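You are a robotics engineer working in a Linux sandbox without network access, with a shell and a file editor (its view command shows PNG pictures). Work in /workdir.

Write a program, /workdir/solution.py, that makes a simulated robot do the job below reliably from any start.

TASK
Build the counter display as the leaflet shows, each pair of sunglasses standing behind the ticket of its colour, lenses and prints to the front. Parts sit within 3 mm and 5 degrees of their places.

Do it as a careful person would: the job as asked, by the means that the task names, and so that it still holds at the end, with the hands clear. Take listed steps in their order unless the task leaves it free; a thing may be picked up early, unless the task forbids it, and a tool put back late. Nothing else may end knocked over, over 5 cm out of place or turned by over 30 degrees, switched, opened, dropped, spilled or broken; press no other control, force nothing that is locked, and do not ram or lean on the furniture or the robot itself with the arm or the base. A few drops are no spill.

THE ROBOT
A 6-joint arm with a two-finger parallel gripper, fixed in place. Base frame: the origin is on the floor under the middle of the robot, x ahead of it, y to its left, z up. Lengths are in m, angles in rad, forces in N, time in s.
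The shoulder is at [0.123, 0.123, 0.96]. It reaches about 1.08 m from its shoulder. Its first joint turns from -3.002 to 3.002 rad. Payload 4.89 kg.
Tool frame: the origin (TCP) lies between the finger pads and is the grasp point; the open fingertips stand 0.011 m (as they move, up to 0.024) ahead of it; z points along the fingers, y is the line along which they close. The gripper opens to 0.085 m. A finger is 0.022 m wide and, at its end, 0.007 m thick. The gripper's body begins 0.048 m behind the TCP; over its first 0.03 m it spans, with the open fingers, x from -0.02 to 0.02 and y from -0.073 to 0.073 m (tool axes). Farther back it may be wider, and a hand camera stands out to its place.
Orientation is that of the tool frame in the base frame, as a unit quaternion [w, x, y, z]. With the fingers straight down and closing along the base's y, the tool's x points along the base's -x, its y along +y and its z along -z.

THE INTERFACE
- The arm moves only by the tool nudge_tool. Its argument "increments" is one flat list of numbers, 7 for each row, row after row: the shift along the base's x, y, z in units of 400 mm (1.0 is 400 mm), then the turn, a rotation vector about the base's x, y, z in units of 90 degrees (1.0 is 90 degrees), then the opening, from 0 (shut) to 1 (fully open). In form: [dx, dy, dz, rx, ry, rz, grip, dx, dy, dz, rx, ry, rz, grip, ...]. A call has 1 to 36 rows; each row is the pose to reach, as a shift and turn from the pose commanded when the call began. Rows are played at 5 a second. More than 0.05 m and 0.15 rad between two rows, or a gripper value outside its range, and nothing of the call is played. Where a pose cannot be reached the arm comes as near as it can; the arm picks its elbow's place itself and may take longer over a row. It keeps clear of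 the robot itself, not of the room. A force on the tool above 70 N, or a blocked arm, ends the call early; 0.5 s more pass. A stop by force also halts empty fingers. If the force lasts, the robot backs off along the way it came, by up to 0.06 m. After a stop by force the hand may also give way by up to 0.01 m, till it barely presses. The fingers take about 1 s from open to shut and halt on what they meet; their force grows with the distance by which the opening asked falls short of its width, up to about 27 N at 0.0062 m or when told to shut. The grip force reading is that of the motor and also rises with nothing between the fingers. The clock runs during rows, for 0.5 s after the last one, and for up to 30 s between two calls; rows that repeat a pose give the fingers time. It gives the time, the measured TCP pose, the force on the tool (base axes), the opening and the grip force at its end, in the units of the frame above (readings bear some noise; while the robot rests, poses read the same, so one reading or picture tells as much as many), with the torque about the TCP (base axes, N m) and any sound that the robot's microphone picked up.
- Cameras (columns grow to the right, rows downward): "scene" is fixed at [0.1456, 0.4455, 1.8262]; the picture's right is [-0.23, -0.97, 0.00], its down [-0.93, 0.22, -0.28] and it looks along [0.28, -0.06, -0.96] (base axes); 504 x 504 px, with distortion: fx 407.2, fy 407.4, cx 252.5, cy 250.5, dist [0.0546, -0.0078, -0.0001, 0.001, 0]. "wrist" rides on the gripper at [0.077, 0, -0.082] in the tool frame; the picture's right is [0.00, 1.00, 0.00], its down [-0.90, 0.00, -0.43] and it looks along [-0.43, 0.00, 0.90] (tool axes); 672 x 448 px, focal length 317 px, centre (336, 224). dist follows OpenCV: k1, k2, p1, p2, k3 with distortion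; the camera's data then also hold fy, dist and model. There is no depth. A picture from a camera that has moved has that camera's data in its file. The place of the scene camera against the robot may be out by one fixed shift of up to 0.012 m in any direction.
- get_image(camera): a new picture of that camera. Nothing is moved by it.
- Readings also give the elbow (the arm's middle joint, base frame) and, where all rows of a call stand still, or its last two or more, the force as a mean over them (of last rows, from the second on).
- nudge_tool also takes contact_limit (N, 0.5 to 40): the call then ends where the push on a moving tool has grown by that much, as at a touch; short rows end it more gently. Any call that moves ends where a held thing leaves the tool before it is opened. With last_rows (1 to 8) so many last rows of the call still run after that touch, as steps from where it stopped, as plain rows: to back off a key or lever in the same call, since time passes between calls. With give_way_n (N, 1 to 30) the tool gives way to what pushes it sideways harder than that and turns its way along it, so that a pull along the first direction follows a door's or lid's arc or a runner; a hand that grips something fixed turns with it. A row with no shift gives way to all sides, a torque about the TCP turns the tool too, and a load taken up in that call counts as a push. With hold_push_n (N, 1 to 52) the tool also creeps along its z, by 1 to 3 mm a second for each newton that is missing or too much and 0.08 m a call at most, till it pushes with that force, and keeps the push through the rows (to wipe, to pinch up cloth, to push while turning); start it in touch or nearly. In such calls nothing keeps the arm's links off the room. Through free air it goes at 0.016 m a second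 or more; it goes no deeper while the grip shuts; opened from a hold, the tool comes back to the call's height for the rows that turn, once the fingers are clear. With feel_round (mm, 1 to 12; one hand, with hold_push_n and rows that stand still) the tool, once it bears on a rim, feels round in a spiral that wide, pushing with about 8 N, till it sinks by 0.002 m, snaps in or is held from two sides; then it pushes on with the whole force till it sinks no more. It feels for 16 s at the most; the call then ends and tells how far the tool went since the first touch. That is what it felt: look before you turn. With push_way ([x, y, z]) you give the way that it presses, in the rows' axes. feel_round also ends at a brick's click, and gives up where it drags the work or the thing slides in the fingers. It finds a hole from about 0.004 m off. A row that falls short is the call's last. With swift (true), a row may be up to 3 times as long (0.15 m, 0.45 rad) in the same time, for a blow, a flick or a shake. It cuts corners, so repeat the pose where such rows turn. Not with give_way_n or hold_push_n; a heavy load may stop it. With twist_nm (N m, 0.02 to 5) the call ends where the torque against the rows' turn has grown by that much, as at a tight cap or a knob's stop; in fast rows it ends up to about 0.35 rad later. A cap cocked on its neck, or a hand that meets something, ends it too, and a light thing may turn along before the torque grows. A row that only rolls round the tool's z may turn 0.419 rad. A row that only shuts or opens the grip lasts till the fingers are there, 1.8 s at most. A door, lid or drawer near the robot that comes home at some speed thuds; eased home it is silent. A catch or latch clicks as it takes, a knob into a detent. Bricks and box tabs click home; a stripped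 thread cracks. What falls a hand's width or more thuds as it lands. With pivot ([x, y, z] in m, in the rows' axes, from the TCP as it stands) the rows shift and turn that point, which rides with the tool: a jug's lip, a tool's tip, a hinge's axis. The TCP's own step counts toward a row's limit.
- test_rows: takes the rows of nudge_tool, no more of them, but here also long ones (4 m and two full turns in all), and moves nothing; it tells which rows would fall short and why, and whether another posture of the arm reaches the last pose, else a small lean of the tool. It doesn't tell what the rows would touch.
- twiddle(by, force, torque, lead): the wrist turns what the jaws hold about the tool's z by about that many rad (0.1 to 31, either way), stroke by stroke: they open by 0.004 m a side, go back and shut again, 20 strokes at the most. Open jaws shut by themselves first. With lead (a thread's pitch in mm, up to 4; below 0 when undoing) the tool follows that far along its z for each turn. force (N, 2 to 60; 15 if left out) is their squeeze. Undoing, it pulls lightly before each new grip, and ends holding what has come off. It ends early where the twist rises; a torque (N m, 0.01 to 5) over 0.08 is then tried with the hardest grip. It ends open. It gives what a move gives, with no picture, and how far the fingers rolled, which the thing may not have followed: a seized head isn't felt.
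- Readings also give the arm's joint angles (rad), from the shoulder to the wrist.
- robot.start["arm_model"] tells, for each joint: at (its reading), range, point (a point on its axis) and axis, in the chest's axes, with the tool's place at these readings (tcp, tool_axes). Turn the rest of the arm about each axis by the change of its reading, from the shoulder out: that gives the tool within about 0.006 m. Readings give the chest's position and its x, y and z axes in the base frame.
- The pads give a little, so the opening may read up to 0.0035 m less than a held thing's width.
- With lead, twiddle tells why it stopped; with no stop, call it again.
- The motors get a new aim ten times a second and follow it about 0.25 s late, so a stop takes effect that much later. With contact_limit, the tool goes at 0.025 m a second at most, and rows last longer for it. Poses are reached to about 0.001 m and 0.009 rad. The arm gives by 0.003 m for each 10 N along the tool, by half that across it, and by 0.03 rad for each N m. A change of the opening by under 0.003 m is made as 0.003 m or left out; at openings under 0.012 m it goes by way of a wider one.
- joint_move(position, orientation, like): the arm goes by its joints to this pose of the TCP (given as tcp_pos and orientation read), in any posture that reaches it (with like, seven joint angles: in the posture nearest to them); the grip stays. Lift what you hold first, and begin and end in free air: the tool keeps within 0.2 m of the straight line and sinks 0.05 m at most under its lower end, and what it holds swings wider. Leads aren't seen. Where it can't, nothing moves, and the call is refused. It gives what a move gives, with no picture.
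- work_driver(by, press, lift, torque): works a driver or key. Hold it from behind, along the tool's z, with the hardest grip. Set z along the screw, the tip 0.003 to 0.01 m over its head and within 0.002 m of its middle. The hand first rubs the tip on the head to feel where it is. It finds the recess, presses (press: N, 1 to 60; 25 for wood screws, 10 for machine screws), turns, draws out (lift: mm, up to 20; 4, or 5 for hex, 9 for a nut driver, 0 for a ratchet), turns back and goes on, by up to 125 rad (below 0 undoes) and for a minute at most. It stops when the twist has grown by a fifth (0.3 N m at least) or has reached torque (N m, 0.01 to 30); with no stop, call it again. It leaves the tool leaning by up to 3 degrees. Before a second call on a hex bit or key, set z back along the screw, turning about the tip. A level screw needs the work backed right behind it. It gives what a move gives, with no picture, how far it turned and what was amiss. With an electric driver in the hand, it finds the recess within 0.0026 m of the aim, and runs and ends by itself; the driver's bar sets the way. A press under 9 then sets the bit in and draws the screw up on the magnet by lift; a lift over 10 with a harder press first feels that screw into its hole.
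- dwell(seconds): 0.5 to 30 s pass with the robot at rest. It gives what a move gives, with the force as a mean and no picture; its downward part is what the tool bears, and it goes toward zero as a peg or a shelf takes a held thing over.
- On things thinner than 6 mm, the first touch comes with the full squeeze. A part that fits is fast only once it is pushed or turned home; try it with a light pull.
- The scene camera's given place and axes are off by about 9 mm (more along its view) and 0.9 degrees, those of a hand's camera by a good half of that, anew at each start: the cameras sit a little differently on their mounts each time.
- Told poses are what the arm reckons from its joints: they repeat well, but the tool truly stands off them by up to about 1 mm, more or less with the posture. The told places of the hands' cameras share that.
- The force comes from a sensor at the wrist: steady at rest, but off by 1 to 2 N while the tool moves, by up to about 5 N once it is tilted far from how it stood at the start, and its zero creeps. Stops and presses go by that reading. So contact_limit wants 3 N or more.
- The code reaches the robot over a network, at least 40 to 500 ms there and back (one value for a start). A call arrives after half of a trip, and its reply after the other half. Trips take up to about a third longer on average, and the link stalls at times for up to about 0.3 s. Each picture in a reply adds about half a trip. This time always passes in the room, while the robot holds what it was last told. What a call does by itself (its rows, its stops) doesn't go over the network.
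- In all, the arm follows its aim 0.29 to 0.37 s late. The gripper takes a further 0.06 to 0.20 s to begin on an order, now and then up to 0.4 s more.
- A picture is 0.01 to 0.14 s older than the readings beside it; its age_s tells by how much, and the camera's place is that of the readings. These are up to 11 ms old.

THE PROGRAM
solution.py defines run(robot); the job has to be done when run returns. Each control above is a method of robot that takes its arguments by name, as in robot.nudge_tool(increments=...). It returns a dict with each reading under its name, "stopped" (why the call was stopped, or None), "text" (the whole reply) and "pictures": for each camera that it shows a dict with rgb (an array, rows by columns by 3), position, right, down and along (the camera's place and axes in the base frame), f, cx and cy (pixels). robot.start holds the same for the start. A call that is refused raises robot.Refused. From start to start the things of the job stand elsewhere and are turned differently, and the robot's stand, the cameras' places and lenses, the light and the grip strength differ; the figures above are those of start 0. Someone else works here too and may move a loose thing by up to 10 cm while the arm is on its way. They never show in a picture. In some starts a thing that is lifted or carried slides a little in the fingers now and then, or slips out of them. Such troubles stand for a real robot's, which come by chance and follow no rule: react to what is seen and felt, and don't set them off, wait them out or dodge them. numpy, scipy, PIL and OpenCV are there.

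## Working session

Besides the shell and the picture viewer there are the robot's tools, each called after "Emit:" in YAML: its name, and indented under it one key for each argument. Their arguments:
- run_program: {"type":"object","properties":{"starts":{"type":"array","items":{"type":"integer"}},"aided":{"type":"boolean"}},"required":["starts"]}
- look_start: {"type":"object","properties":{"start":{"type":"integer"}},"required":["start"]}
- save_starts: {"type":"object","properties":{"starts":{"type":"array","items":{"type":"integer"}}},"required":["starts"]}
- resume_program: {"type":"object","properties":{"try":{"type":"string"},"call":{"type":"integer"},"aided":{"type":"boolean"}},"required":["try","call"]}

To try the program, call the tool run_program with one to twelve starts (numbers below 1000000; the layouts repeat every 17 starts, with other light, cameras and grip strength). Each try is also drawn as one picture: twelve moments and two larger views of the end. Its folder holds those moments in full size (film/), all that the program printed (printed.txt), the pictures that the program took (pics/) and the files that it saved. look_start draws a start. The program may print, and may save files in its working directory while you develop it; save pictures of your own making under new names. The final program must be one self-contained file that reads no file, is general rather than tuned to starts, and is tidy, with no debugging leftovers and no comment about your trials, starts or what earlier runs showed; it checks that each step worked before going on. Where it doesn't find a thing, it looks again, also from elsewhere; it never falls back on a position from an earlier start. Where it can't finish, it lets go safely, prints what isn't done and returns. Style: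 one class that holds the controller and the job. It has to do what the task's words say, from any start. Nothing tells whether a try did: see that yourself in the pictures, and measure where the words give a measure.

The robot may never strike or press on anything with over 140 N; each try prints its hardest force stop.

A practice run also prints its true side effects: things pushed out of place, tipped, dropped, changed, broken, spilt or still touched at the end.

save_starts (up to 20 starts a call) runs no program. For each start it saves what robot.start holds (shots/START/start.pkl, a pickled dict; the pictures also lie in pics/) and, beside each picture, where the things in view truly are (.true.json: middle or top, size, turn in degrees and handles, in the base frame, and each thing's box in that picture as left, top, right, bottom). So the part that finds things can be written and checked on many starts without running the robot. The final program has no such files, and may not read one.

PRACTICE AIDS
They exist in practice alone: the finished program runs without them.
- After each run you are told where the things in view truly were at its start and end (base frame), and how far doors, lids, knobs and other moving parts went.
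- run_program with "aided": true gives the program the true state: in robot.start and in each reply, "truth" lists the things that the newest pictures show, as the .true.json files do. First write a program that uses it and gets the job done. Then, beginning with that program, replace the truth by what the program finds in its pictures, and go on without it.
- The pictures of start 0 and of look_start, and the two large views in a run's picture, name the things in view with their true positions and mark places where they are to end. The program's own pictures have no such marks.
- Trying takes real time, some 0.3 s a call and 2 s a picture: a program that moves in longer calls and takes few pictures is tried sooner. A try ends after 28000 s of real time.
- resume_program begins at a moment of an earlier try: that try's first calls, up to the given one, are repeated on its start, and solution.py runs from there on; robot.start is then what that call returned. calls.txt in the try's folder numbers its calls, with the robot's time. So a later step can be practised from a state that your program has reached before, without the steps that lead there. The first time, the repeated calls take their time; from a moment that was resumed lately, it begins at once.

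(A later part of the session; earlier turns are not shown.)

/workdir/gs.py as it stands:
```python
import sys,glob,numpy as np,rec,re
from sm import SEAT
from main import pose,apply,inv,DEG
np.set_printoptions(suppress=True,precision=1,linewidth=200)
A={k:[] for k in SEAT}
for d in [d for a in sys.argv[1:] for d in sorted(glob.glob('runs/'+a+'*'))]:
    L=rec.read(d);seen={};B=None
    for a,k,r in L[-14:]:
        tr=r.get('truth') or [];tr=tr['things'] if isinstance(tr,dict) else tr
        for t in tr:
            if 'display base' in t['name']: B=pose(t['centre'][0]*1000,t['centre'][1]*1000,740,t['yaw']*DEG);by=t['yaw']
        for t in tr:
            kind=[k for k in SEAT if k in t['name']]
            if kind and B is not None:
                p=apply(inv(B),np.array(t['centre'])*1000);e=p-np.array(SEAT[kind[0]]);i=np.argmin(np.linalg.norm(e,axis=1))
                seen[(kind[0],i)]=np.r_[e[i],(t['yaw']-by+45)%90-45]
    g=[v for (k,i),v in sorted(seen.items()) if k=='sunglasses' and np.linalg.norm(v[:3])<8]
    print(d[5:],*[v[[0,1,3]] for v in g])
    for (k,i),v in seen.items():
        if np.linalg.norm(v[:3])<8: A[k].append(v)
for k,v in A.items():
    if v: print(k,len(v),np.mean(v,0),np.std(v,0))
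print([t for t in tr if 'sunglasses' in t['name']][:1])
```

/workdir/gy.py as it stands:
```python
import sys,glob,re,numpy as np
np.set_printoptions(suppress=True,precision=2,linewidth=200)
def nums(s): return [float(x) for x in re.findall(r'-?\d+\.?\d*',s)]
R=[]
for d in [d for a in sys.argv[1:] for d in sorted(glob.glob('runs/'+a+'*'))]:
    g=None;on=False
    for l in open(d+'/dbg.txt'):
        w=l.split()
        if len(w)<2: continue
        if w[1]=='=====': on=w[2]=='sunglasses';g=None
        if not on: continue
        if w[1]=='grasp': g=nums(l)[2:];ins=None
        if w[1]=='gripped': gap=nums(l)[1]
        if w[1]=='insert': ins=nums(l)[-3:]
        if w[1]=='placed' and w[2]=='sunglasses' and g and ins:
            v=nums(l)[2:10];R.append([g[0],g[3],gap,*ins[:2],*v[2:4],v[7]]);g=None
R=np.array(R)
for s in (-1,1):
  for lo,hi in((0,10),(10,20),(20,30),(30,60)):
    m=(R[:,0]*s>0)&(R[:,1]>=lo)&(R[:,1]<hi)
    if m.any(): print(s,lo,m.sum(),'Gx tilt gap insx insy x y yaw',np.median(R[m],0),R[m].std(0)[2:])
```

Emit:
run_program:
  starts: [99,100,101,102,103,104,105,106,107,108]
  aided: true

```text
start 99: the program ran to its end; ended at 1290 s after 613 calls; force stops 0; side effects: none; picture: runs/047_start99/film.png
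truly, at the start (base frame, m): display base middle [0.531, 0.53, 0.751], turned -46.0 degrees; short post middle [0.527, 0.288, 0.763], turned -130.0 degrees; display cradle middle [0.173, 0.561, 0.751], turned -37.0 degrees; blue ticket middle [0.371, 0.369, 0.757], turned -38.0 degrees; blue sunglasses middle [0.696, 0.298, 0.764], turned -26.0 degrees; short post middle [0.868, 0.197, 0.763], turned -109.0 degrees; display cradle middle [0.237, 0.634, 0.751], turned -47.0 degrees; yellow ticket middle [0.324, 0.407, 0.757], turned -38.0 degrees; yellow sunglasses middle [0.822, 0.434, 0.764], turned -73.0 degrees; tall post middle [0.754, 0.165, 0.794], turned -44.0 degrees; display cradle middle [0.297, 0.731, 0.751], turned -53.0 degrees; pink ticket middle [0.277, 0.444, 0.757], turned -38.0 degrees; pink sunglasses middle [0.569, 0.142, 0.764], turned -63.0 degrees; tall post middle [0.789, 0.201, 0.794], turned -44.0 degrees; display cradle middle [0.312, 0.832, 0.751], turned 138.0 degrees; green ticket middle [0.418, 0.332, 0.757], turned -38.0 degrees
truly, at the end (base frame, m): display base middle [0.531, 0.53, 0.751], turned -46.0 degrees; display cradle middle [0.546, 0.427, 0.793], turned -46.0 degrees; blue ticket middle [0.413, 0.534, 0.809], turned -46.0 degrees; blue sunglasses middle [0.432, 0.553, 0.822], turned -47.0 degrees; display cradle middle [0.428, 0.548, 0.793], turned -46.0 degrees; yellow ticket middle [0.532, 0.413, 0.809], turned -46.0 degrees; yellow sunglasses middle [0.551, 0.432, 0.822], turned -48.0 degrees; tall post middle [0.483, 0.602, 0.794], turned -45.0 degrees; display cradle middle [0.598, 0.477, 0.843], turned -46.0 degrees; pink ticket middle [0.464, 0.584, 0.859], turned -46.0 degrees; pink sunglasses middle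 [0.484, 0.602, 0.872], turned -48.0 degrees; tall post middle [0.602, 0.481, 0.794], turned 44.0 degrees; display cradle middle [0.479, 0.598, 0.843], turned -46.0 degrees; green ticket middle [0.584, 0.464, 0.859], turned -46.0 degrees; green sunglasses middle [0.601, 0.481, 0.872], turned -46.0 degrees; grooved upright middle [0.531, 0.635, 0.829], turned 135.0 degrees

start 100: the program ran to its end; ended at 1073 s after 552 calls; force stops 0; side effects: none; picture: runs/047_start100/film.png
truly, at the start (base frame, m): display base middle [0.45, 0.611, 0.751], turned -46.0 degrees; short post middle [0.822, 0.219, 0.763], turned -115.0 degrees; display cradle middle [0.081, 0.673, 0.751], turned -43.0 degrees; blue ticket middle [0.3, 0.418, 0.757], turned -48.0 degrees; blue sunglasses middle [0.577, 0.363, 0.764], turned -41.0 degrees; short post middle [0.483, 0.387, 0.763], turned -14.0 degrees; display cradle middle [0.128, 0.738, 0.751], turned -44.0 degrees; yellow ticket middle [0.26, 0.463, 0.757], turned -48.0 degrees; yellow sunglasses middle [0.676, 0.391, 0.764], turned -53.0 degrees; tall post middle [0.687, 0.229, 0.794], turned -47.0 degrees; display cradle middle [0.203, 0.784, 0.751], turned -52.0 degrees; pink ticket middle [0.22, 0.508, 0.757], turned -48.0 degrees; pink sunglasses middle [0.528, 0.238, 0.764], turned -37.0 degrees; tall post middle [0.723, 0.263, 0.794], turned -47.0 degrees; display cradle middle [0.322, 0.974, 0.751], turned -133.0 degrees; green ticket middle [0.34, 0.374, 0.757], turned -48.0 degrees
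truly, at the end (base frame, m): display base middle [0.45, 0.611, 0.751], turned -46.0 degrees; display cradle middle [0.347, 0.63, 0.793], turned -46.0 degrees; blue ticket middle [0.332, 0.617, 0.809], turned -46.0 degrees; blue sunglasses middle [0.352, 0.635, 0.822], turned -48.0 degrees; display cradle middle [0.465, 0.508, 0.793], turned -46.0 degrees; yellow ticket middle [0.451, 0.494, 0.809], turned -46.0 degrees; yellow sunglasses middle [0.47, 0.513, 0.822], turned -48.0 degrees; tall post middle [0.403, 0.683, 0.794], turned -46.0 degrees; display cradle middle [0.399, 0.679, 0.843], turned -46.0 degrees; pink ticket middle [0.385, 0.666, 0.859], turned -46.0 degrees; pink sunglasses middle [0.404, 0.684, 0.872], turned -47.0 degrees; tall post middle [0.521, 0.561, 0.794], turned 44.0 degrees; display cradle middle [0.517, 0.558, 0.843], turned -46.0 degrees; green ticket middle [0.503, 0.544, 0.859], turned -46.0 degrees; green sunglasses middle [0.523, 0.561, 0.872], turned -46.0 degrees; grooved upright middle [0.452, 0.717, 0.829], turned 134.0 degrees

start 101: the program ran to its end; ended at 1038 s after 538 calls; force stops 0; side effects: none; picture: runs/047_start101/film.png
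truly, at the start (base frame, m): display base middle [0.599, 0.517, 0.751], turned -43.0 degrees; short post middle [0.571, 0.264, 0.763], turned 147.0 degrees; display cradle middle [0.177, 0.605, 0.751], turned -56.0 degrees; blue ticket middle [0.446, 0.334, 0.757], turned -42.0 degrees; blue sunglasses middle [0.782, 0.287, 0.764], turned -32.0 degrees; short post middle [0.96, 0.367, 0.763], turned 149.0 degrees; display cradle middle [0.284, 0.625, 0.751], turned -39.0 degrees; yellow ticket middle [0.401, 0.374, 0.757], turned -42.0 degrees; yellow sunglasses middle [0.879, 0.436, 0.764], turned -51.0 degrees; tall post middle [0.894, 0.21, 0.794], turned -42.0 degrees; display cradle middle [0.341, 0.713, 0.751], turned -37.0 degrees; pink ticket middle [0.357, 0.414, 0.757], turned -42.0 degrees; pink sunglasses middle [0.614, 0.149, 0.764], turned -52.0 degrees; tall post middle [0.927, 0.247, 0.794], turned -42.0 degrees; display cradle middle [0.458, 0.778, 0.751], turned 124.0 degrees; green ticket middle [0.491, 0.294, 0.757], turned -42.0 degrees
truly, at the end (base frame, m): display base middle [0.599, 0.517, 0.751], turned -43.0 degrees; display cradle middle [0.544, 0.582, 0.843], turned -43.0 degrees; blue ticket middle [0.482, 0.516, 0.809], turned -43.0 degrees; blue sunglasses middle [0.499, 0.535, 0.822], turned -45.0 degrees; display cradle middle [0.495, 0.531, 0.793], turned -43.0 degrees; yellow ticket middle [0.605, 0.4, 0.809], turned -44.0 degrees; yellow sunglasses middle [0.622, 0.419, 0.822], turned -44.0 degrees; tall post middle [0.548, 0.586, 0.794], turned -43.0 degrees; display cradle middle [0.668, 0.466, 0.843], turned -43.0 degrees; pink ticket middle [0.531, 0.568, 0.859], turned -43.0 degrees; pink sunglasses middle [0.548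, 0.587, 0.872], turned -45.0 degrees; tall post middle [0.672, 0.47, 0.794], turned 47.0 degrees; display cradle middle [0.618, 0.414, 0.793], turned -43.0 degrees; green ticket middle [0.655, 0.452, 0.859], turned -43.0 degrees; green sunglasses middle [0.673, 0.471, 0.872], turned -44.0 degrees; grooved upright middle [0.595, 0.623, 0.829], turned -43.0 degrees

start 102: the program ran to its end; ended at 1167 s after 582 calls; force stops 0; side effects: none; picture: runs/047_start102/film.png
truly, at the start (base frame, m): display base middle [0.502, 0.636, 0.751], turned -45.0 degrees; short post middle [0.904, 0.445, 0.763], turned 64.0 degrees; display cradle middle [0.144, 0.652, 0.751], turned 128.0 degrees; blue ticket middle [0.368, 0.41, 0.757], turned -52.0 degrees; blue sunglasses middle [0.699, 0.359, 0.764], turned -47.0 degrees; short post middle [0.495, 0.35, 0.763], turned 111.0 degrees; display cradle middle [0.191, 0.722, 0.751], turned -44.0 degrees; yellow ticket middle [0.331, 0.457, 0.757], turned -52.0 degrees; yellow sunglasses middle [0.725, 0.448, 0.764], turned -24.0 degrees; tall post middle [0.77, 0.206, 0.794], turned -39.0 degrees; display cradle middle [0.264, 0.787, 0.751], turned -45.0 degrees; pink ticket middle [0.294, 0.504, 0.757], turned -52.0 degrees; pink sunglasses middle [0.594, 0.216, 0.764], turned 106.0 degrees; tall post middle [0.802, 0.245, 0.794], turned -39.0 degrees; display cradle middle [0.376, 0.881, 0.751], turned 63.0 degrees; green ticket middle [0.405, 0.363, 0.757], turned -52.0 degrees
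truly, at the end (base frame, m): display base middle [0.502, 0.636, 0.751], turned -45.0 degrees; display cradle middle [0.399, 0.653, 0.793], turned -45.0 degrees; blue ticket middle [0.385, 0.639, 0.809], turned -45.0 degrees; blue sunglasses middle [0.403, 0.658, 0.822], turned -46.0 degrees; display cradle middle [0.517, 0.532, 0.793], turned -46.0 degrees; yellow ticket middle [0.503, 0.518, 0.809], turned -45.0 degrees; yellow sunglasses middle [0.522, 0.536, 0.822], turned -47.0 degrees; tall post middle [0.454, 0.707, 0.794], turned -46.0 degrees; display cradle middle [0.569, 0.583, 0.843], turned -46.0 degrees; pink ticket middle [0.436, 0.69, 0.859], turned -46.0 degrees; pink sunglasses middle [0.455, 0.709, 0.872], turned -47.0 degrees; tall post middle [0.573, 0.586, 0.794], turned 44.0 degrees; display cradle middle [0.45, 0.704, 0.843], turned -46.0 degrees; green ticket middle [0.555, 0.569, 0.859], turned -45.0 degrees; green sunglasses middle [0.574, 0.587, 0.872], turned -45.0 degrees; grooved upright middle [0.502, 0.741, 0.829], turned 134.0 degrees

start 103: the program ran to its end; ended at 1256 s after 561 calls; force stops 0; side effects: none; picture: runs/047_start103/film.png
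truly, at the start (base frame, m): display base middle [0.66, 0.542, 0.751], turned -48.0 degrees; short post middle [0.916, 0.01, 0.763], turned -103.0 degrees; display cradle middle [0.293, 0.584, 0.751], turned 142.0 degrees; blue ticket middle [0.557, 0.323, 0.757], turned -38.0 degrees; blue sunglasses middle [0.861, 0.281, 0.764], turned -44.0 degrees; short post middle [0.83, 0.162, 0.763], turned -104.0 degrees; display cradle middle [0.348, 0.692, 0.751], turned -41.0 degrees; yellow ticket middle [0.51, 0.36, 0.757], turned -38.0 degrees; yellow sunglasses middle [0.944, 0.339, 0.764], turned -15.0 degrees; tall post middle [0.897, 0.12, 0.794], turned -42.0 degrees; display cradle middle [0.462, 0.748, 0.751], turned -55.0 degrees; pink ticket middle [0.463, 0.397, 0.757], turned -38.0 degrees; pink sunglasses middle [0.677, 0.16, 0.764], turned -47.0 degrees; tall post middle [0.93, 0.158, 0.794], turned -42.0 degrees; display cradle middle [0.477, 0.929, 0.751], turned -32.0 degrees; green ticket middle [0.604, 0.286, 0.757], turned -38.0 degrees
truly, at the end (base frame, m): display base middle [0.639, 0.522, 0.751], turned -48.0 degrees; display cradle middle [0.589, 0.592, 0.843], turned -48.0 degrees; blue ticket middle [0.521, 0.531, 0.809], turned -48.0 degrees; blue sunglasses middle [0.541, 0.548, 0.822], turned -49.0 degrees; display cradle middle [0.65, 0.418, 0.793], turned -48.0 degrees; yellow ticket middle [0.635, 0.405, 0.809], turned -48.0 degrees; yellow sunglasses middle [0.654, 0.423, 0.822], turned -49.0 degrees; tall post middle [0.593, 0.596, 0.794], turned -48.0 degrees; display cradle middle [0.536, 0.544, 0.793], turned -48.0 degrees; pink ticket middle [0.575, 0.579, 0.859], turned -48.0 degrees; pink sunglasses middle [0.595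, 0.596, 0.872], turned -49.0 degrees; tall post middle [0.708, 0.47, 0.794], turned 42.0 degrees; display cradle middle [0.703, 0.466, 0.843], turned -48.0 degrees; green ticket middle [0.689, 0.453, 0.859], turned -48.0 degrees; green sunglasses middle [0.708, 0.471, 0.872], turned -48.0 degrees; grooved upright middle [0.643, 0.627, 0.829], turned -48.0 degrees

start 104: the program ran to its end; ended at 1095 s after 577 calls; force stops 0; side effects: none; picture: runs/047_start104/film.png
truly, at the start (base frame, m): display base middle [0.573, 0.646, 0.751], turned -40.0 degrees; short post middle [0.87, 0.245, 0.763], turned -169.0 degrees; display cradle middle [0.149, 0.735, 0.751], turned -44.0 degrees; blue ticket middle [0.396, 0.455, 0.757], turned -38.0 degrees; blue sunglasses middle [0.737, 0.419, 0.764], turned -48.0 degrees; short post middle [0.823, 0.164, 0.763], turned -64.0 degrees; display cradle middle [0.26, 0.738, 0.751], turned -38.0 degrees; yellow ticket middle [0.348, 0.491, 0.757], turned -38.0 degrees; yellow sunglasses middle [0.824, 0.503, 0.764], turned -51.0 degrees; tall post middle [0.768, 0.272, 0.794], turned -44.0 degrees; display cradle middle [0.33, 0.826, 0.751], turned -63.0 degrees; pink ticket middle [0.301, 0.528, 0.757], turned -38.0 degrees; pink sunglasses middle [0.577, 0.272, 0.764], turned -75.0 degrees; tall post middle [0.803, 0.308, 0.794], turned -44.0 degrees; display cradle middle [0.428, 0.945, 0.751], turned 35.0 degrees; green ticket middle [0.443, 0.418, 0.757], turned -38.0 degrees
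truly, at the end (base frame, m): display base middle [0.544, 0.613, 0.751], turned -40.0 degrees; display cradle middle [0.57, 0.511, 0.793], turned -40.0 degrees; blue ticket middle [0.426, 0.604, 0.809], turned -40.0 degrees; blue sunglasses middle [0.444, 0.625, 0.822], turned -41.0 degrees; display cradle middle [0.616, 0.566, 0.843], turned -39.0 degrees; yellow ticket middle [0.557, 0.496, 0.809], turned -40.0 degrees; yellow sunglasses middle [0.575, 0.517, 0.822], turned -41.0 degrees; tall post middle [0.489, 0.679, 0.794], turned -40.0 degrees; display cradle middle [0.439, 0.619, 0.793], turned -40.0 degrees; pink ticket middle [0.473, 0.66, 0.859], turned -40.0 degrees; pink sunglasses middle [0.49, 0.681, 0.872], turned -41.0 degrees; tall post middle [0.62, 0.571, 0.794], turned 50.0 degrees; display cradle middle [0.486, 0.675, 0.843], turned -40.0 degrees; green ticket middle [0.604, 0.551, 0.859], turned -39.0 degrees; green sunglasses middle [0.619, 0.572, 0.872], turned -39.0 degrees; grooved upright middle [0.534, 0.717, 0.829], turned 140.0 degrees

start 105: the program ran to its end; ended at 1142 s after 568 calls; force stops 0; side effects: none; picture: runs/047_start105/film.png
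truly, at the start (base frame, m): display base middle [0.568, 0.59, 0.751], turned -46.0 degrees; short post middle [0.546, 0.404, 0.763], turned -129.0 degrees; display cradle middle [0.217, 0.665, 0.751], turned -38.0 degrees; blue ticket middle [0.41, 0.414, 0.757], turned -44.0 degrees; blue sunglasses middle [0.768, 0.342, 0.764], turned -50.0 degrees; short post middle [0.962, 0.451, 0.763], turned 154.0 degrees; display cradle middle [0.282, 0.722, 0.751], turned -50.0 degrees; yellow ticket middle [0.367, 0.455, 0.757], turned -44.0 degrees; yellow sunglasses middle [0.816, 0.423, 0.764], turned -48.0 degrees; tall post middle [0.784, 0.19, 0.794], turned -44.0 degrees; display cradle middle [0.341, 0.785, 0.751], turned -43.0 degrees; pink ticket middle [0.323, 0.497, 0.757], turned -44.0 degrees; pink sunglasses middle [0.627, 0.241, 0.764], turned -8.0 degrees; tall post middle [0.819, 0.226, 0.794], turned -44.0 degrees; display cradle middle [0.455, 0.868, 0.751], turned -147.0 degrees; green ticket middle [0.454, 0.373, 0.757], turned -44.0 degrees
truly, at the end (base frame, m): display base middle [0.568, 0.59, 0.751], turned -46.0 degrees; display cradle middle [0.583, 0.487, 0.793], turned -46.0 degrees; blue ticket middle [0.45, 0.594, 0.809], turned -45.0 degrees; blue sunglasses middle [0.469, 0.613, 0.822], turned -47.0 degrees; display cradle middle [0.515, 0.658, 0.843], turned -46.0 degrees; yellow ticket middle [0.568, 0.473, 0.809], turned -46.0 degrees; yellow sunglasses middle [0.588, 0.492, 0.822], turned -47.0 degrees; tall post middle [0.519, 0.662, 0.794], turned -46.0 degrees; display cradle middle [0.464, 0.607, 0.793], turned -45.0 degrees; pink ticket middle [0.501, 0.644, 0.859], turned -45.0 degrees; pink sunglasses middle [0.52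, 0.662, 0.872], turned -47.0 degrees; tall post middle [0.638, 0.541, 0.794], turned 44.0 degrees; display cradle middle [0.635, 0.537, 0.843], turned -45.0 degrees; green ticket middle [0.621, 0.523, 0.859], turned -46.0 degrees; green sunglasses middle [0.639, 0.541, 0.872], turned -45.0 degrees; grooved upright middle [0.568, 0.695, 0.829], turned 134.0 degrees

start 106: the program ran to its end; ended at 1088 s after 555 calls; force stops 0; side effects: none; picture: runs/047_start106/film.png
truly, at the start (base frame, m): display base middle [0.668, 0.539, 0.751], turned -47.0 degrees; short post middle [0.665, 0.276, 0.763], turned -137.0 degrees; display cradle middle [0.26, 0.683, 0.751], turned 141.0 degrees; blue ticket middle [0.508, 0.39, 0.757], turned -38.0 degrees; blue sunglasses middle [0.835, 0.301, 0.764], turned -45.0 degrees; short post middle [0.898, 0.465, 0.763], turned -3.0 degrees; display cradle middle [0.358, 0.555, 0.751], turned 60.0 degrees; yellow ticket middle [0.461, 0.428, 0.757], turned -38.0 degrees; yellow sunglasses middle [0.868, 0.343, 0.764], turned -47.0 degrees; tall post middle [0.926, 0.152, 0.794], turned -30.0 degrees; display cradle middle [0.392, 0.712, 0.751], turned -44.0 degrees; pink ticket middle [0.414, 0.465, 0.757], turned -38.0 degrees; pink sunglasses middle [0.633, 0.232, 0.764], turned -42.0 degrees; tall post middle [0.951, 0.195, 0.794], turned -30.0 degrees; display cradle middle [0.472, 0.815, 0.751], turned 30.0 degrees; green ticket middle [0.555, 0.353, 0.757], turned -38.0 degrees
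truly, at the end (base frame, m): display base middle [0.645, 0.518, 0.751], turned -47.0 degrees; display cradle middle [0.542, 0.538, 0.793], turned -47.0 degrees; blue ticket middle [0.528, 0.524, 0.809], turned -47.0 degrees; blue sunglasses middle [0.547, 0.543, 0.822], turned -48.0 degrees; display cradle middle [0.659, 0.413, 0.793], turned -47.0 degrees; yellow ticket middle [0.644, 0.4, 0.809], turned -47.0 degrees; yellow sunglasses middle [0.663, 0.418, 0.822], turned -48.0 degrees; tall post middle [0.599, 0.591, 0.794], turned -47.0 degrees; display cradle middle [0.711, 0.463, 0.843], turned -47.0 degrees; pink ticket middle [0.58, 0.574, 0.859], turned -47.0 degrees; pink sunglasses middle [0.601, 0.59, 0.872], turned -47.0 degrees; tall post middle [0.715, 0.467, 0.794], turned 43.0 degrees; display cradle middle [0.595, 0.587, 0.843], turned -47.0 degrees; green ticket middle [0.696, 0.449, 0.859], turned -47.0 degrees; green sunglasses middle [0.716, 0.467, 0.872], turned -46.0 degrees; grooved upright middle [0.648, 0.623, 0.829], turned -46.0 degrees

start 107: the program ran to its end; ended at 1074 s after 559 calls; force stops 0; side effects: none; picture: runs/047_start107/film.png
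truly, at the start (base frame, m): display base middle [0.797, 0.038, 0.751], turned -90.0 degrees; short post middle [0.679, -0.248, 0.763], turned -113.0 degrees; display cradle middle [0.572, 0.382, 0.751], turned 93.0 degrees; blue ticket middle [0.558, 0.064, 0.757], turned -84.0 degrees; blue sunglasses middle [0.746, -0.235, 0.764], turned -90.0 degrees; short post middle [0.841, -0.206, 0.763], turned 98.0 degrees; display cradle middle [0.674, 0.336, 0.751], turned -90.0 degrees; yellow ticket middle [0.551, 0.124, 0.757], turned -84.0 degrees; yellow sunglasses middle [0.926, -0.234, 0.764], turned -123.0 degrees; tall post middle [0.706, -0.405, 0.794], turned -83.0 degrees; display cradle middle [0.766, 0.375, 0.751], turned -83.0 degrees; pink ticket middle [0.545, 0.183, 0.757], turned -84.0 degrees; pink sunglasses middle [0.579, -0.161, 0.764], turned -90.0 degrees; tall post middle [0.756, -0.399, 0.794], turned -83.0 degrees; display cradle middle [0.926, 0.374, 0.751], turned -167.0 degrees; green ticket middle [0.564, 0.004, 0.757], turned -84.0 degrees
truly, at the end (base frame, m): display base middle [0.797, 0.038, 0.751], turned -90.0 degrees; display cradle middle [0.735, -0.047, 0.793], turned -90.0 degrees; blue ticket middle [0.717, 0.123, 0.809], turned -90.0 degrees; blue sunglasses middle [0.743, 0.124, 0.822], turned -91.0 degrees; display cradle middle [0.736, 0.123, 0.793], turned -90.0 degrees; yellow ticket middle [0.715, -0.047, 0.809], turned -90.0 degrees; yellow sunglasses middle [0.742, -0.047, 0.822], turned -90.0 degrees; tall post middle [0.813, 0.123, 0.794], turned -91.0 degrees; display cradle middle [0.808, 0.123, 0.843], turned -91.0 degrees; pink ticket middle [0.788, 0.123, 0.859], turned -91.0 degrees; pink sunglasses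 middle [0.814, 0.124, 0.872], turned -92.0 degrees; tall post middle [0.812, -0.047, 0.794], turned -1.0 degrees; display cradle middle [0.807, -0.047, 0.843], turned -91.0 degrees; green ticket middle [0.787, -0.047, 0.859], turned -91.0 degrees; green sunglasses middle [0.813, -0.047, 0.872], turned -90.0 degrees; grooved upright middle [0.871, 0.113, 0.829], turned 89.0 degrees

start 108: the program ran to its end; ended at 1177 s after 559 calls; force stops 0; side effects: none; picture: runs/047_start108/film.png
truly, at the start (base frame, m): display base middle [0.561, 0.522, 0.751], turned -45.0 degrees; short post middle [0.647, 0.3, 0.763], turned -81.0 degrees; display cradle middle [0.217, 0.601, 0.751], turned 127.0 degrees; blue ticket middle [0.462, 0.322, 0.757], turned -50.0 degrees; blue sunglasses middle [0.779, 0.277, 0.764], turned -53.0 degrees; short post middle [0.683, 0.121, 0.763], turned -121.0 degrees; display cradle middle [0.281, 0.664, 0.751], turned -44.0 degrees; yellow ticket middle [0.424, 0.369, 0.757], turned -50.0 degrees; yellow sunglasses middle [0.828, 0.355, 0.764], turned -51.0 degrees; tall post middle [0.835, 0.144, 0.794], turned -40.0 degrees; display cradle middle [0.36, 0.717, 0.751], turned -51.0 degrees; pink ticket middle [0.385, 0.415, 0.757], turned -50.0 degrees; pink sunglasses middle [0.608, 0.19, 0.764], turned 98.0 degrees; tall post middle [0.867, 0.182, 0.794], turned -40.0 degrees; display cradle middle [0.556, 0.862, 0.751], turned -162.0 degrees; green ticket middle [0.501, 0.276, 0.757], turned -50.0 degrees
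truly, at the end (base frame, m): display base middle [0.561, 0.522, 0.751], turned -45.0 degrees; display cradle middle [0.507, 0.589, 0.843], turned -45.0 degrees; blue ticket middle [0.444, 0.524, 0.809], turned -45.0 degrees; blue sunglasses middle [0.461, 0.543, 0.822], turned -46.0 degrees; display cradle middle [0.577, 0.418, 0.793], turned -45.0 degrees; yellow ticket middle [0.564, 0.404, 0.809], turned -45.0 degrees; yellow sunglasses middle [0.582, 0.423, 0.822], turned -46.0 degrees; tall post middle [0.512, 0.593, 0.794], turned -45.0 degrees; display cradle middle [0.458, 0.538, 0.793], turned -45.0 degrees; pink ticket middle [0.494, 0.576, 0.859], turned -44.0 degrees; pink sunglasses middle [0.512, 0.594, 0.872], turned -45.0 degrees; tall post middle [0.633, 0.473, 0.794], turned 45.0 degrees; display cradle middle [0.629, 0.469, 0.843], turned -45.0 degrees; green ticket middle [0.616, 0.455, 0.859], turned -45.0 degrees; green sunglasses middle [0.633, 0.473, 0.872], turned -45.0 degrees; grooved upright middle [0.56, 0.627, 0.829], turned 135.0 degrees
```

```bash
cd /workdir && python3 sm.py 047 | cut -c1-300 | head -80
```

```text
== 047_start100 Traceback (most recent call last):
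  File "/workdir/sm.py", line 36, in <module>
    elif w[1]=='insert': ins.append('%.0f'%nums(l.split(')')[1])[0])
                                                ~~~~~~~~~~~~^^^
IndexError: list index out of range
```

```bash
cd /workdir && python3 gs.py 047 | head -40; python3 gy.py 047 | tail -20; ls
```

```text
047_start100 [-0.3  2.2 -2. ] [ 0.5  1.6 -1. ] [-0.6  2.3 -2. ]
047_start101 [-0.4  1.  -2. ] [-0.   0.4 -2. ] [-1.3  0.  -1. ]
047_start102 [-0.6  1.6 -1. ] [ 0.1  2.4 -2. ] [-0.1 -0.6 -2. ]
047_start103 [ 0.1  0.6 -1. ] [ 0.6  0.8 -1. ] [-1.4  0.9 -1. ]
047_start104 [ 0.7  0.9 -1. ] [-0.1  1.4 -1. ] [ 0.5  2.4 -1. ]
047_start105 [-0.3  0.8 -1. ] [-0.1 -0.5 -1. ] [-0.6  2.3 -1. ]
047_start106 [-0.1  1.4 -1. ] [2.3 0.9 0. ] [ 0.4  1.  -1. ]
047_start107 [-1.  2. -1.] [-1.  1. -2.] [0. 1. 0.]
047_start108 [-0.6  0.1 -1. ] [-0.6  0.3  0. ] [-0.1  0.8 -1. ]
047_start99 [-0.3  0.8 -1. ] [ 0.6  0.2 -2. ] [-0.6  2.3 -2. ]
ticket 40 [-0.   0.2  0.   0. ] [0.5 0.7 0.  0.4]
cradle 40 [ 0.   0.4  0.  -0.1] [0.5 0.7 0.  0.4]
sunglasses 30 [-0.2  1.1  0.3 -1.2] [0.7 0.8 0.  0.6]
tall post 20 [ 0.1 -0.1  0.  -0.1] [0.5 0.6 0.  0.5]
short post 20 [0.1 0.1 0.  0. ] [0.5 0.6 0.  0.3]
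[{'name': 'blue sunglasses', 'centre': [0.432, 0.553, 0.822], 'size': [0.144, 0.026, 0.047], 'yaw': -47.0, 'tilt': 0, 'foot_top_z': [0.798, 0.845]}]
-1 10 11 Gx tilt gap insx insy x y yaw [-29.    16.    22.    -0.07   0.14  -0.34   0.91  -1.42] [0.08 0.2  0.39 0.39 0.5  0.38]
-1 20 19 Gx tilt gap insx insy x y yaw [-31.4   24.    22.     0.02   0.19   0.01   0.9   -1.4 ] [0.09 0.37 0.45 0.96 0.52 0.74]
1 10 1 Gx tilt gap insx insy x y yaw [29.   16.   25.3  -0.22  0.35  1.05  1.25  0.52] [0. 0. 0. 0. 0. 0.]
1 20 10 Gx tilt gap insx insy x y yaw [31.3  24.   25.2  -0.11 -0.08  0.09  0.16  0.26] [0.06 0.29 0.38 0.7  0.66 0.35]
K1.npy
__pycache__
an.py
b1.py
base1.npy
ch.py
core.py
dbg.py
dev.py
e.py
e1.py
e10.py
e11.py
e2.py
e3.py
e4.py
e5.py
e6.py
e7.py
e8.py
e9.py
ed.py
exp1.py
explore.py
eye1.npy
fin.py
final.py
g1.py
g2.py
g3.py
g4.py
g5.py
g6.py
g_S.pkl
g_items.pkl
g_p.npy
g_p2.npy
ge.py
gr.py
gs.py
gy.py
h1.py
h2.py
h3.py
h4.py
h5.py
he1.npy
hg.pkl
hg.py
hg2.py
hg3.py
hset.pkl
hset.py
k1.py
k2.py
lg.sh
lint.py
m1.py
m2.py
m3.py
m4.py
m5.py
m6.py
m7.py
main.py
main_v1.py
mk.sh
mont.py
ms.py
o0.txt
o1.txt
off.py
p1.py
p1_v10.py
p1_v11.py
p1_v2.py
p1_v3.py
p1_v4.py
p1_v5.py
p1_v6.py
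p1_v7.py
p1_v8.py
p1_v9.py
p2.py
p2_v10.py
p2_v11.py
p2_v2.py
p2_v3.py
p2_v4.py
p2_v5.py
p2_v6.py
p2_v7.py
p2_v8.py
p2_v9.py
p3_v10.py
p3_v11.py
p3_v2.py
p3_v3.py
p3_v4.py
p3_v5.py
p3_v6.py
p3_v7.py
p3_v8.py
p3_v9.py
part1.py
part2.py
part3.py
pics
poses1.pkl
q1.py
r1.py
r2.py
r2a.txt
r2b.txt
rec.py
resume_staged.txt
rp.py
runs
rw.py
safe_035.py
shots
show.py
sl.py
sm.py
sm.sh
solution.py
st
stage.py
start0
sx.sh
t1.py
t10.py
t11.py
t12.py
t13.py
t14.py
t15.py
t16.py
t17.py
t18.py
t19.py
t2.py
t20.py
t21.py
t22.py
t23.py
t24.py
t3.py
t4.py
t5.py
t6.py
t7.py
t8.py
t9.py
te.py
tl.py
tr.py
truth.py
ts.py
u1.py
u2.py
v
viz.py
wrapper.py
y1.py
y2.py
z1.py
z2.py
zh.py
zm.py
```

```bash
cd /workdir && cat sm.py; grep -n "insert" runs/047_start100/printed.txt | head -5; ls runs/047_start100
```

```text
# sm.py run... : only the unusual
import sys,re,glob,numpy as np,rec
from main import pose,apply,inv,DEG
def nums(s): return [float(x) for x in re.findall(r'-?\d+\.?\d*',s)]
SEAT={'ticket':[(x,y-25.5,z+27) for x in(-85,85) for y,z in((-56,42),(16,92))],'cradle':[(x,y-6,z+11) for x in(-85,85) for y,z in((-56,42),(16,92))],'sunglasses':[(x,y,z+39.7) for x in(-85,85) for y,z in((-56,42),(16,92))],
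 'upright':[(-75,74,89),(75,74,89)],'acrylic mirror':[(0,74,91)],'tall post':[(-85,16,54),(85,16,54)],'short post':[(-85,-56,29),(85,-56,29)]}
def score(d):
    L=rec.read(d);seen={};B=None
    for a,k,r in L[-14:]:
        tr=r.get('truth') or [];tr=tr['things'] if isinstance(tr,dict) else tr
        for t in tr:
            if 'display base' in t['name']: B=pose(t['centre'][0]*1000,t['centre'][1]*1000,740,t['yaw']*DEG);by=t['yaw']
        for t in tr:
            kind=[k for k in SEAT if k in t['name']]
            if kind and B is not None:
                p=apply(inv(B),np.array(t['centre'])*1000);e=p-np.array(SEAT[kind[0]]);i=np.argmin(np.linalg.norm(e,axis=1))
                sym={'upright':180,'acrylic mirror':180,'tall post':90,'short post':90}.get(kind[0],360)
                seen[(t['name'],i if kind[0] not in('ticket','sunglasses') else 0)]=(e[i],(t['yaw']-by+sym/2)%sym-sym/2,t.get('tilt',0))
    bad=['%s %s yaw%.0f tilt%s'%(k[0],np.round(e,0),y,t) for k,(e,y,t) in seen.items() if np.linalg.norm(e)>2.6 or abs(y)>3 or t>2]
    if seen: print('  truth n=%d bad=%d'%(len(seen),len(bad)),'; '.join(bad[:3]))
if __name__=='__main__':
  for d in [d for a in sys.argv[1:] for d in sorted(glob.glob('runs/'+a+'*'))]:
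    print('==',d[5:],open(d+'/printed.txt').read().strip()[:160].replace('\n',' | '));cur='';ins=[];out=[];prev=None
    def flush():
        global ins,out
        global prev
        key=(cur.split()[1:],[re.sub(r'[-#\d.]+','',o)[:14] for o in out][-1:])
        if (len(ins)>1 or out) and not (key==prev and not ins): print(' ',cur,'ins',' '.join(ins[:9]),'|',' | '.join(out)[:300])
        prev=key
        ins=[];out=[]
    last=''
    for l in open(d+'/dbg.txt'):
        l=l.strip();w=l.split()
        if len(w)<2: continue
        if '=====' in l: flush();cur=w[0]+' '+' '.join(x for x in w[2:4] if x!='None' and x[0]!='[')
        elif w[1]=='insert': ins.append('%.0f'%nums(l.split(')')[1])[0])
        elif w[1]=='sank':
            if not 4.5<float(w[2])<8: out.append(l)
        elif 'SLID' in l: v=nums(l.split('(')[-1]);(abs(v[4])>3 or abs(v[5])>3 or abs(v[2])>1.2) and out.append('%s slid%s x%.1f z%.1f r%.0f g%.2f'%(w[0],'J' if ' J ' in l else '',v[2],v[4],v[5],v[1]))
        elif w[1]=='placed': last=l
        elif 'NOTE askew' in l or 'NOTE cradle' in l: out.append(last)
        elif w[1] in('SETBACK','moved?','draw','NOTE') and 'costs' not in l: out.append(l[:110 if 'recover' in l else 70])
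        elif w[1]=='travel' and nums(l.split(None,4)[4])[0]<-2: out.append(l)
    flush();score(d)
calls.txt
dbg.txt
film
film.png
fits.pkl
log.pkl
pics
printed.txt
solution.py
state.pkl
state103.pkl
state127.pkl
state149.pkl
state173.pkl
state197.pkl
state219.pkl
state243.pkl
state265.pkl
state289.pkl
state314.pkl
state33.pkl
state342.pkl
state367.pkl
state395.pkl
state421.pkl
state427.pkl
state450.pkl
state472.pkl
state498.pkl
state520.pkl
state546.pkl
state55.pkl
state77.pkl
```

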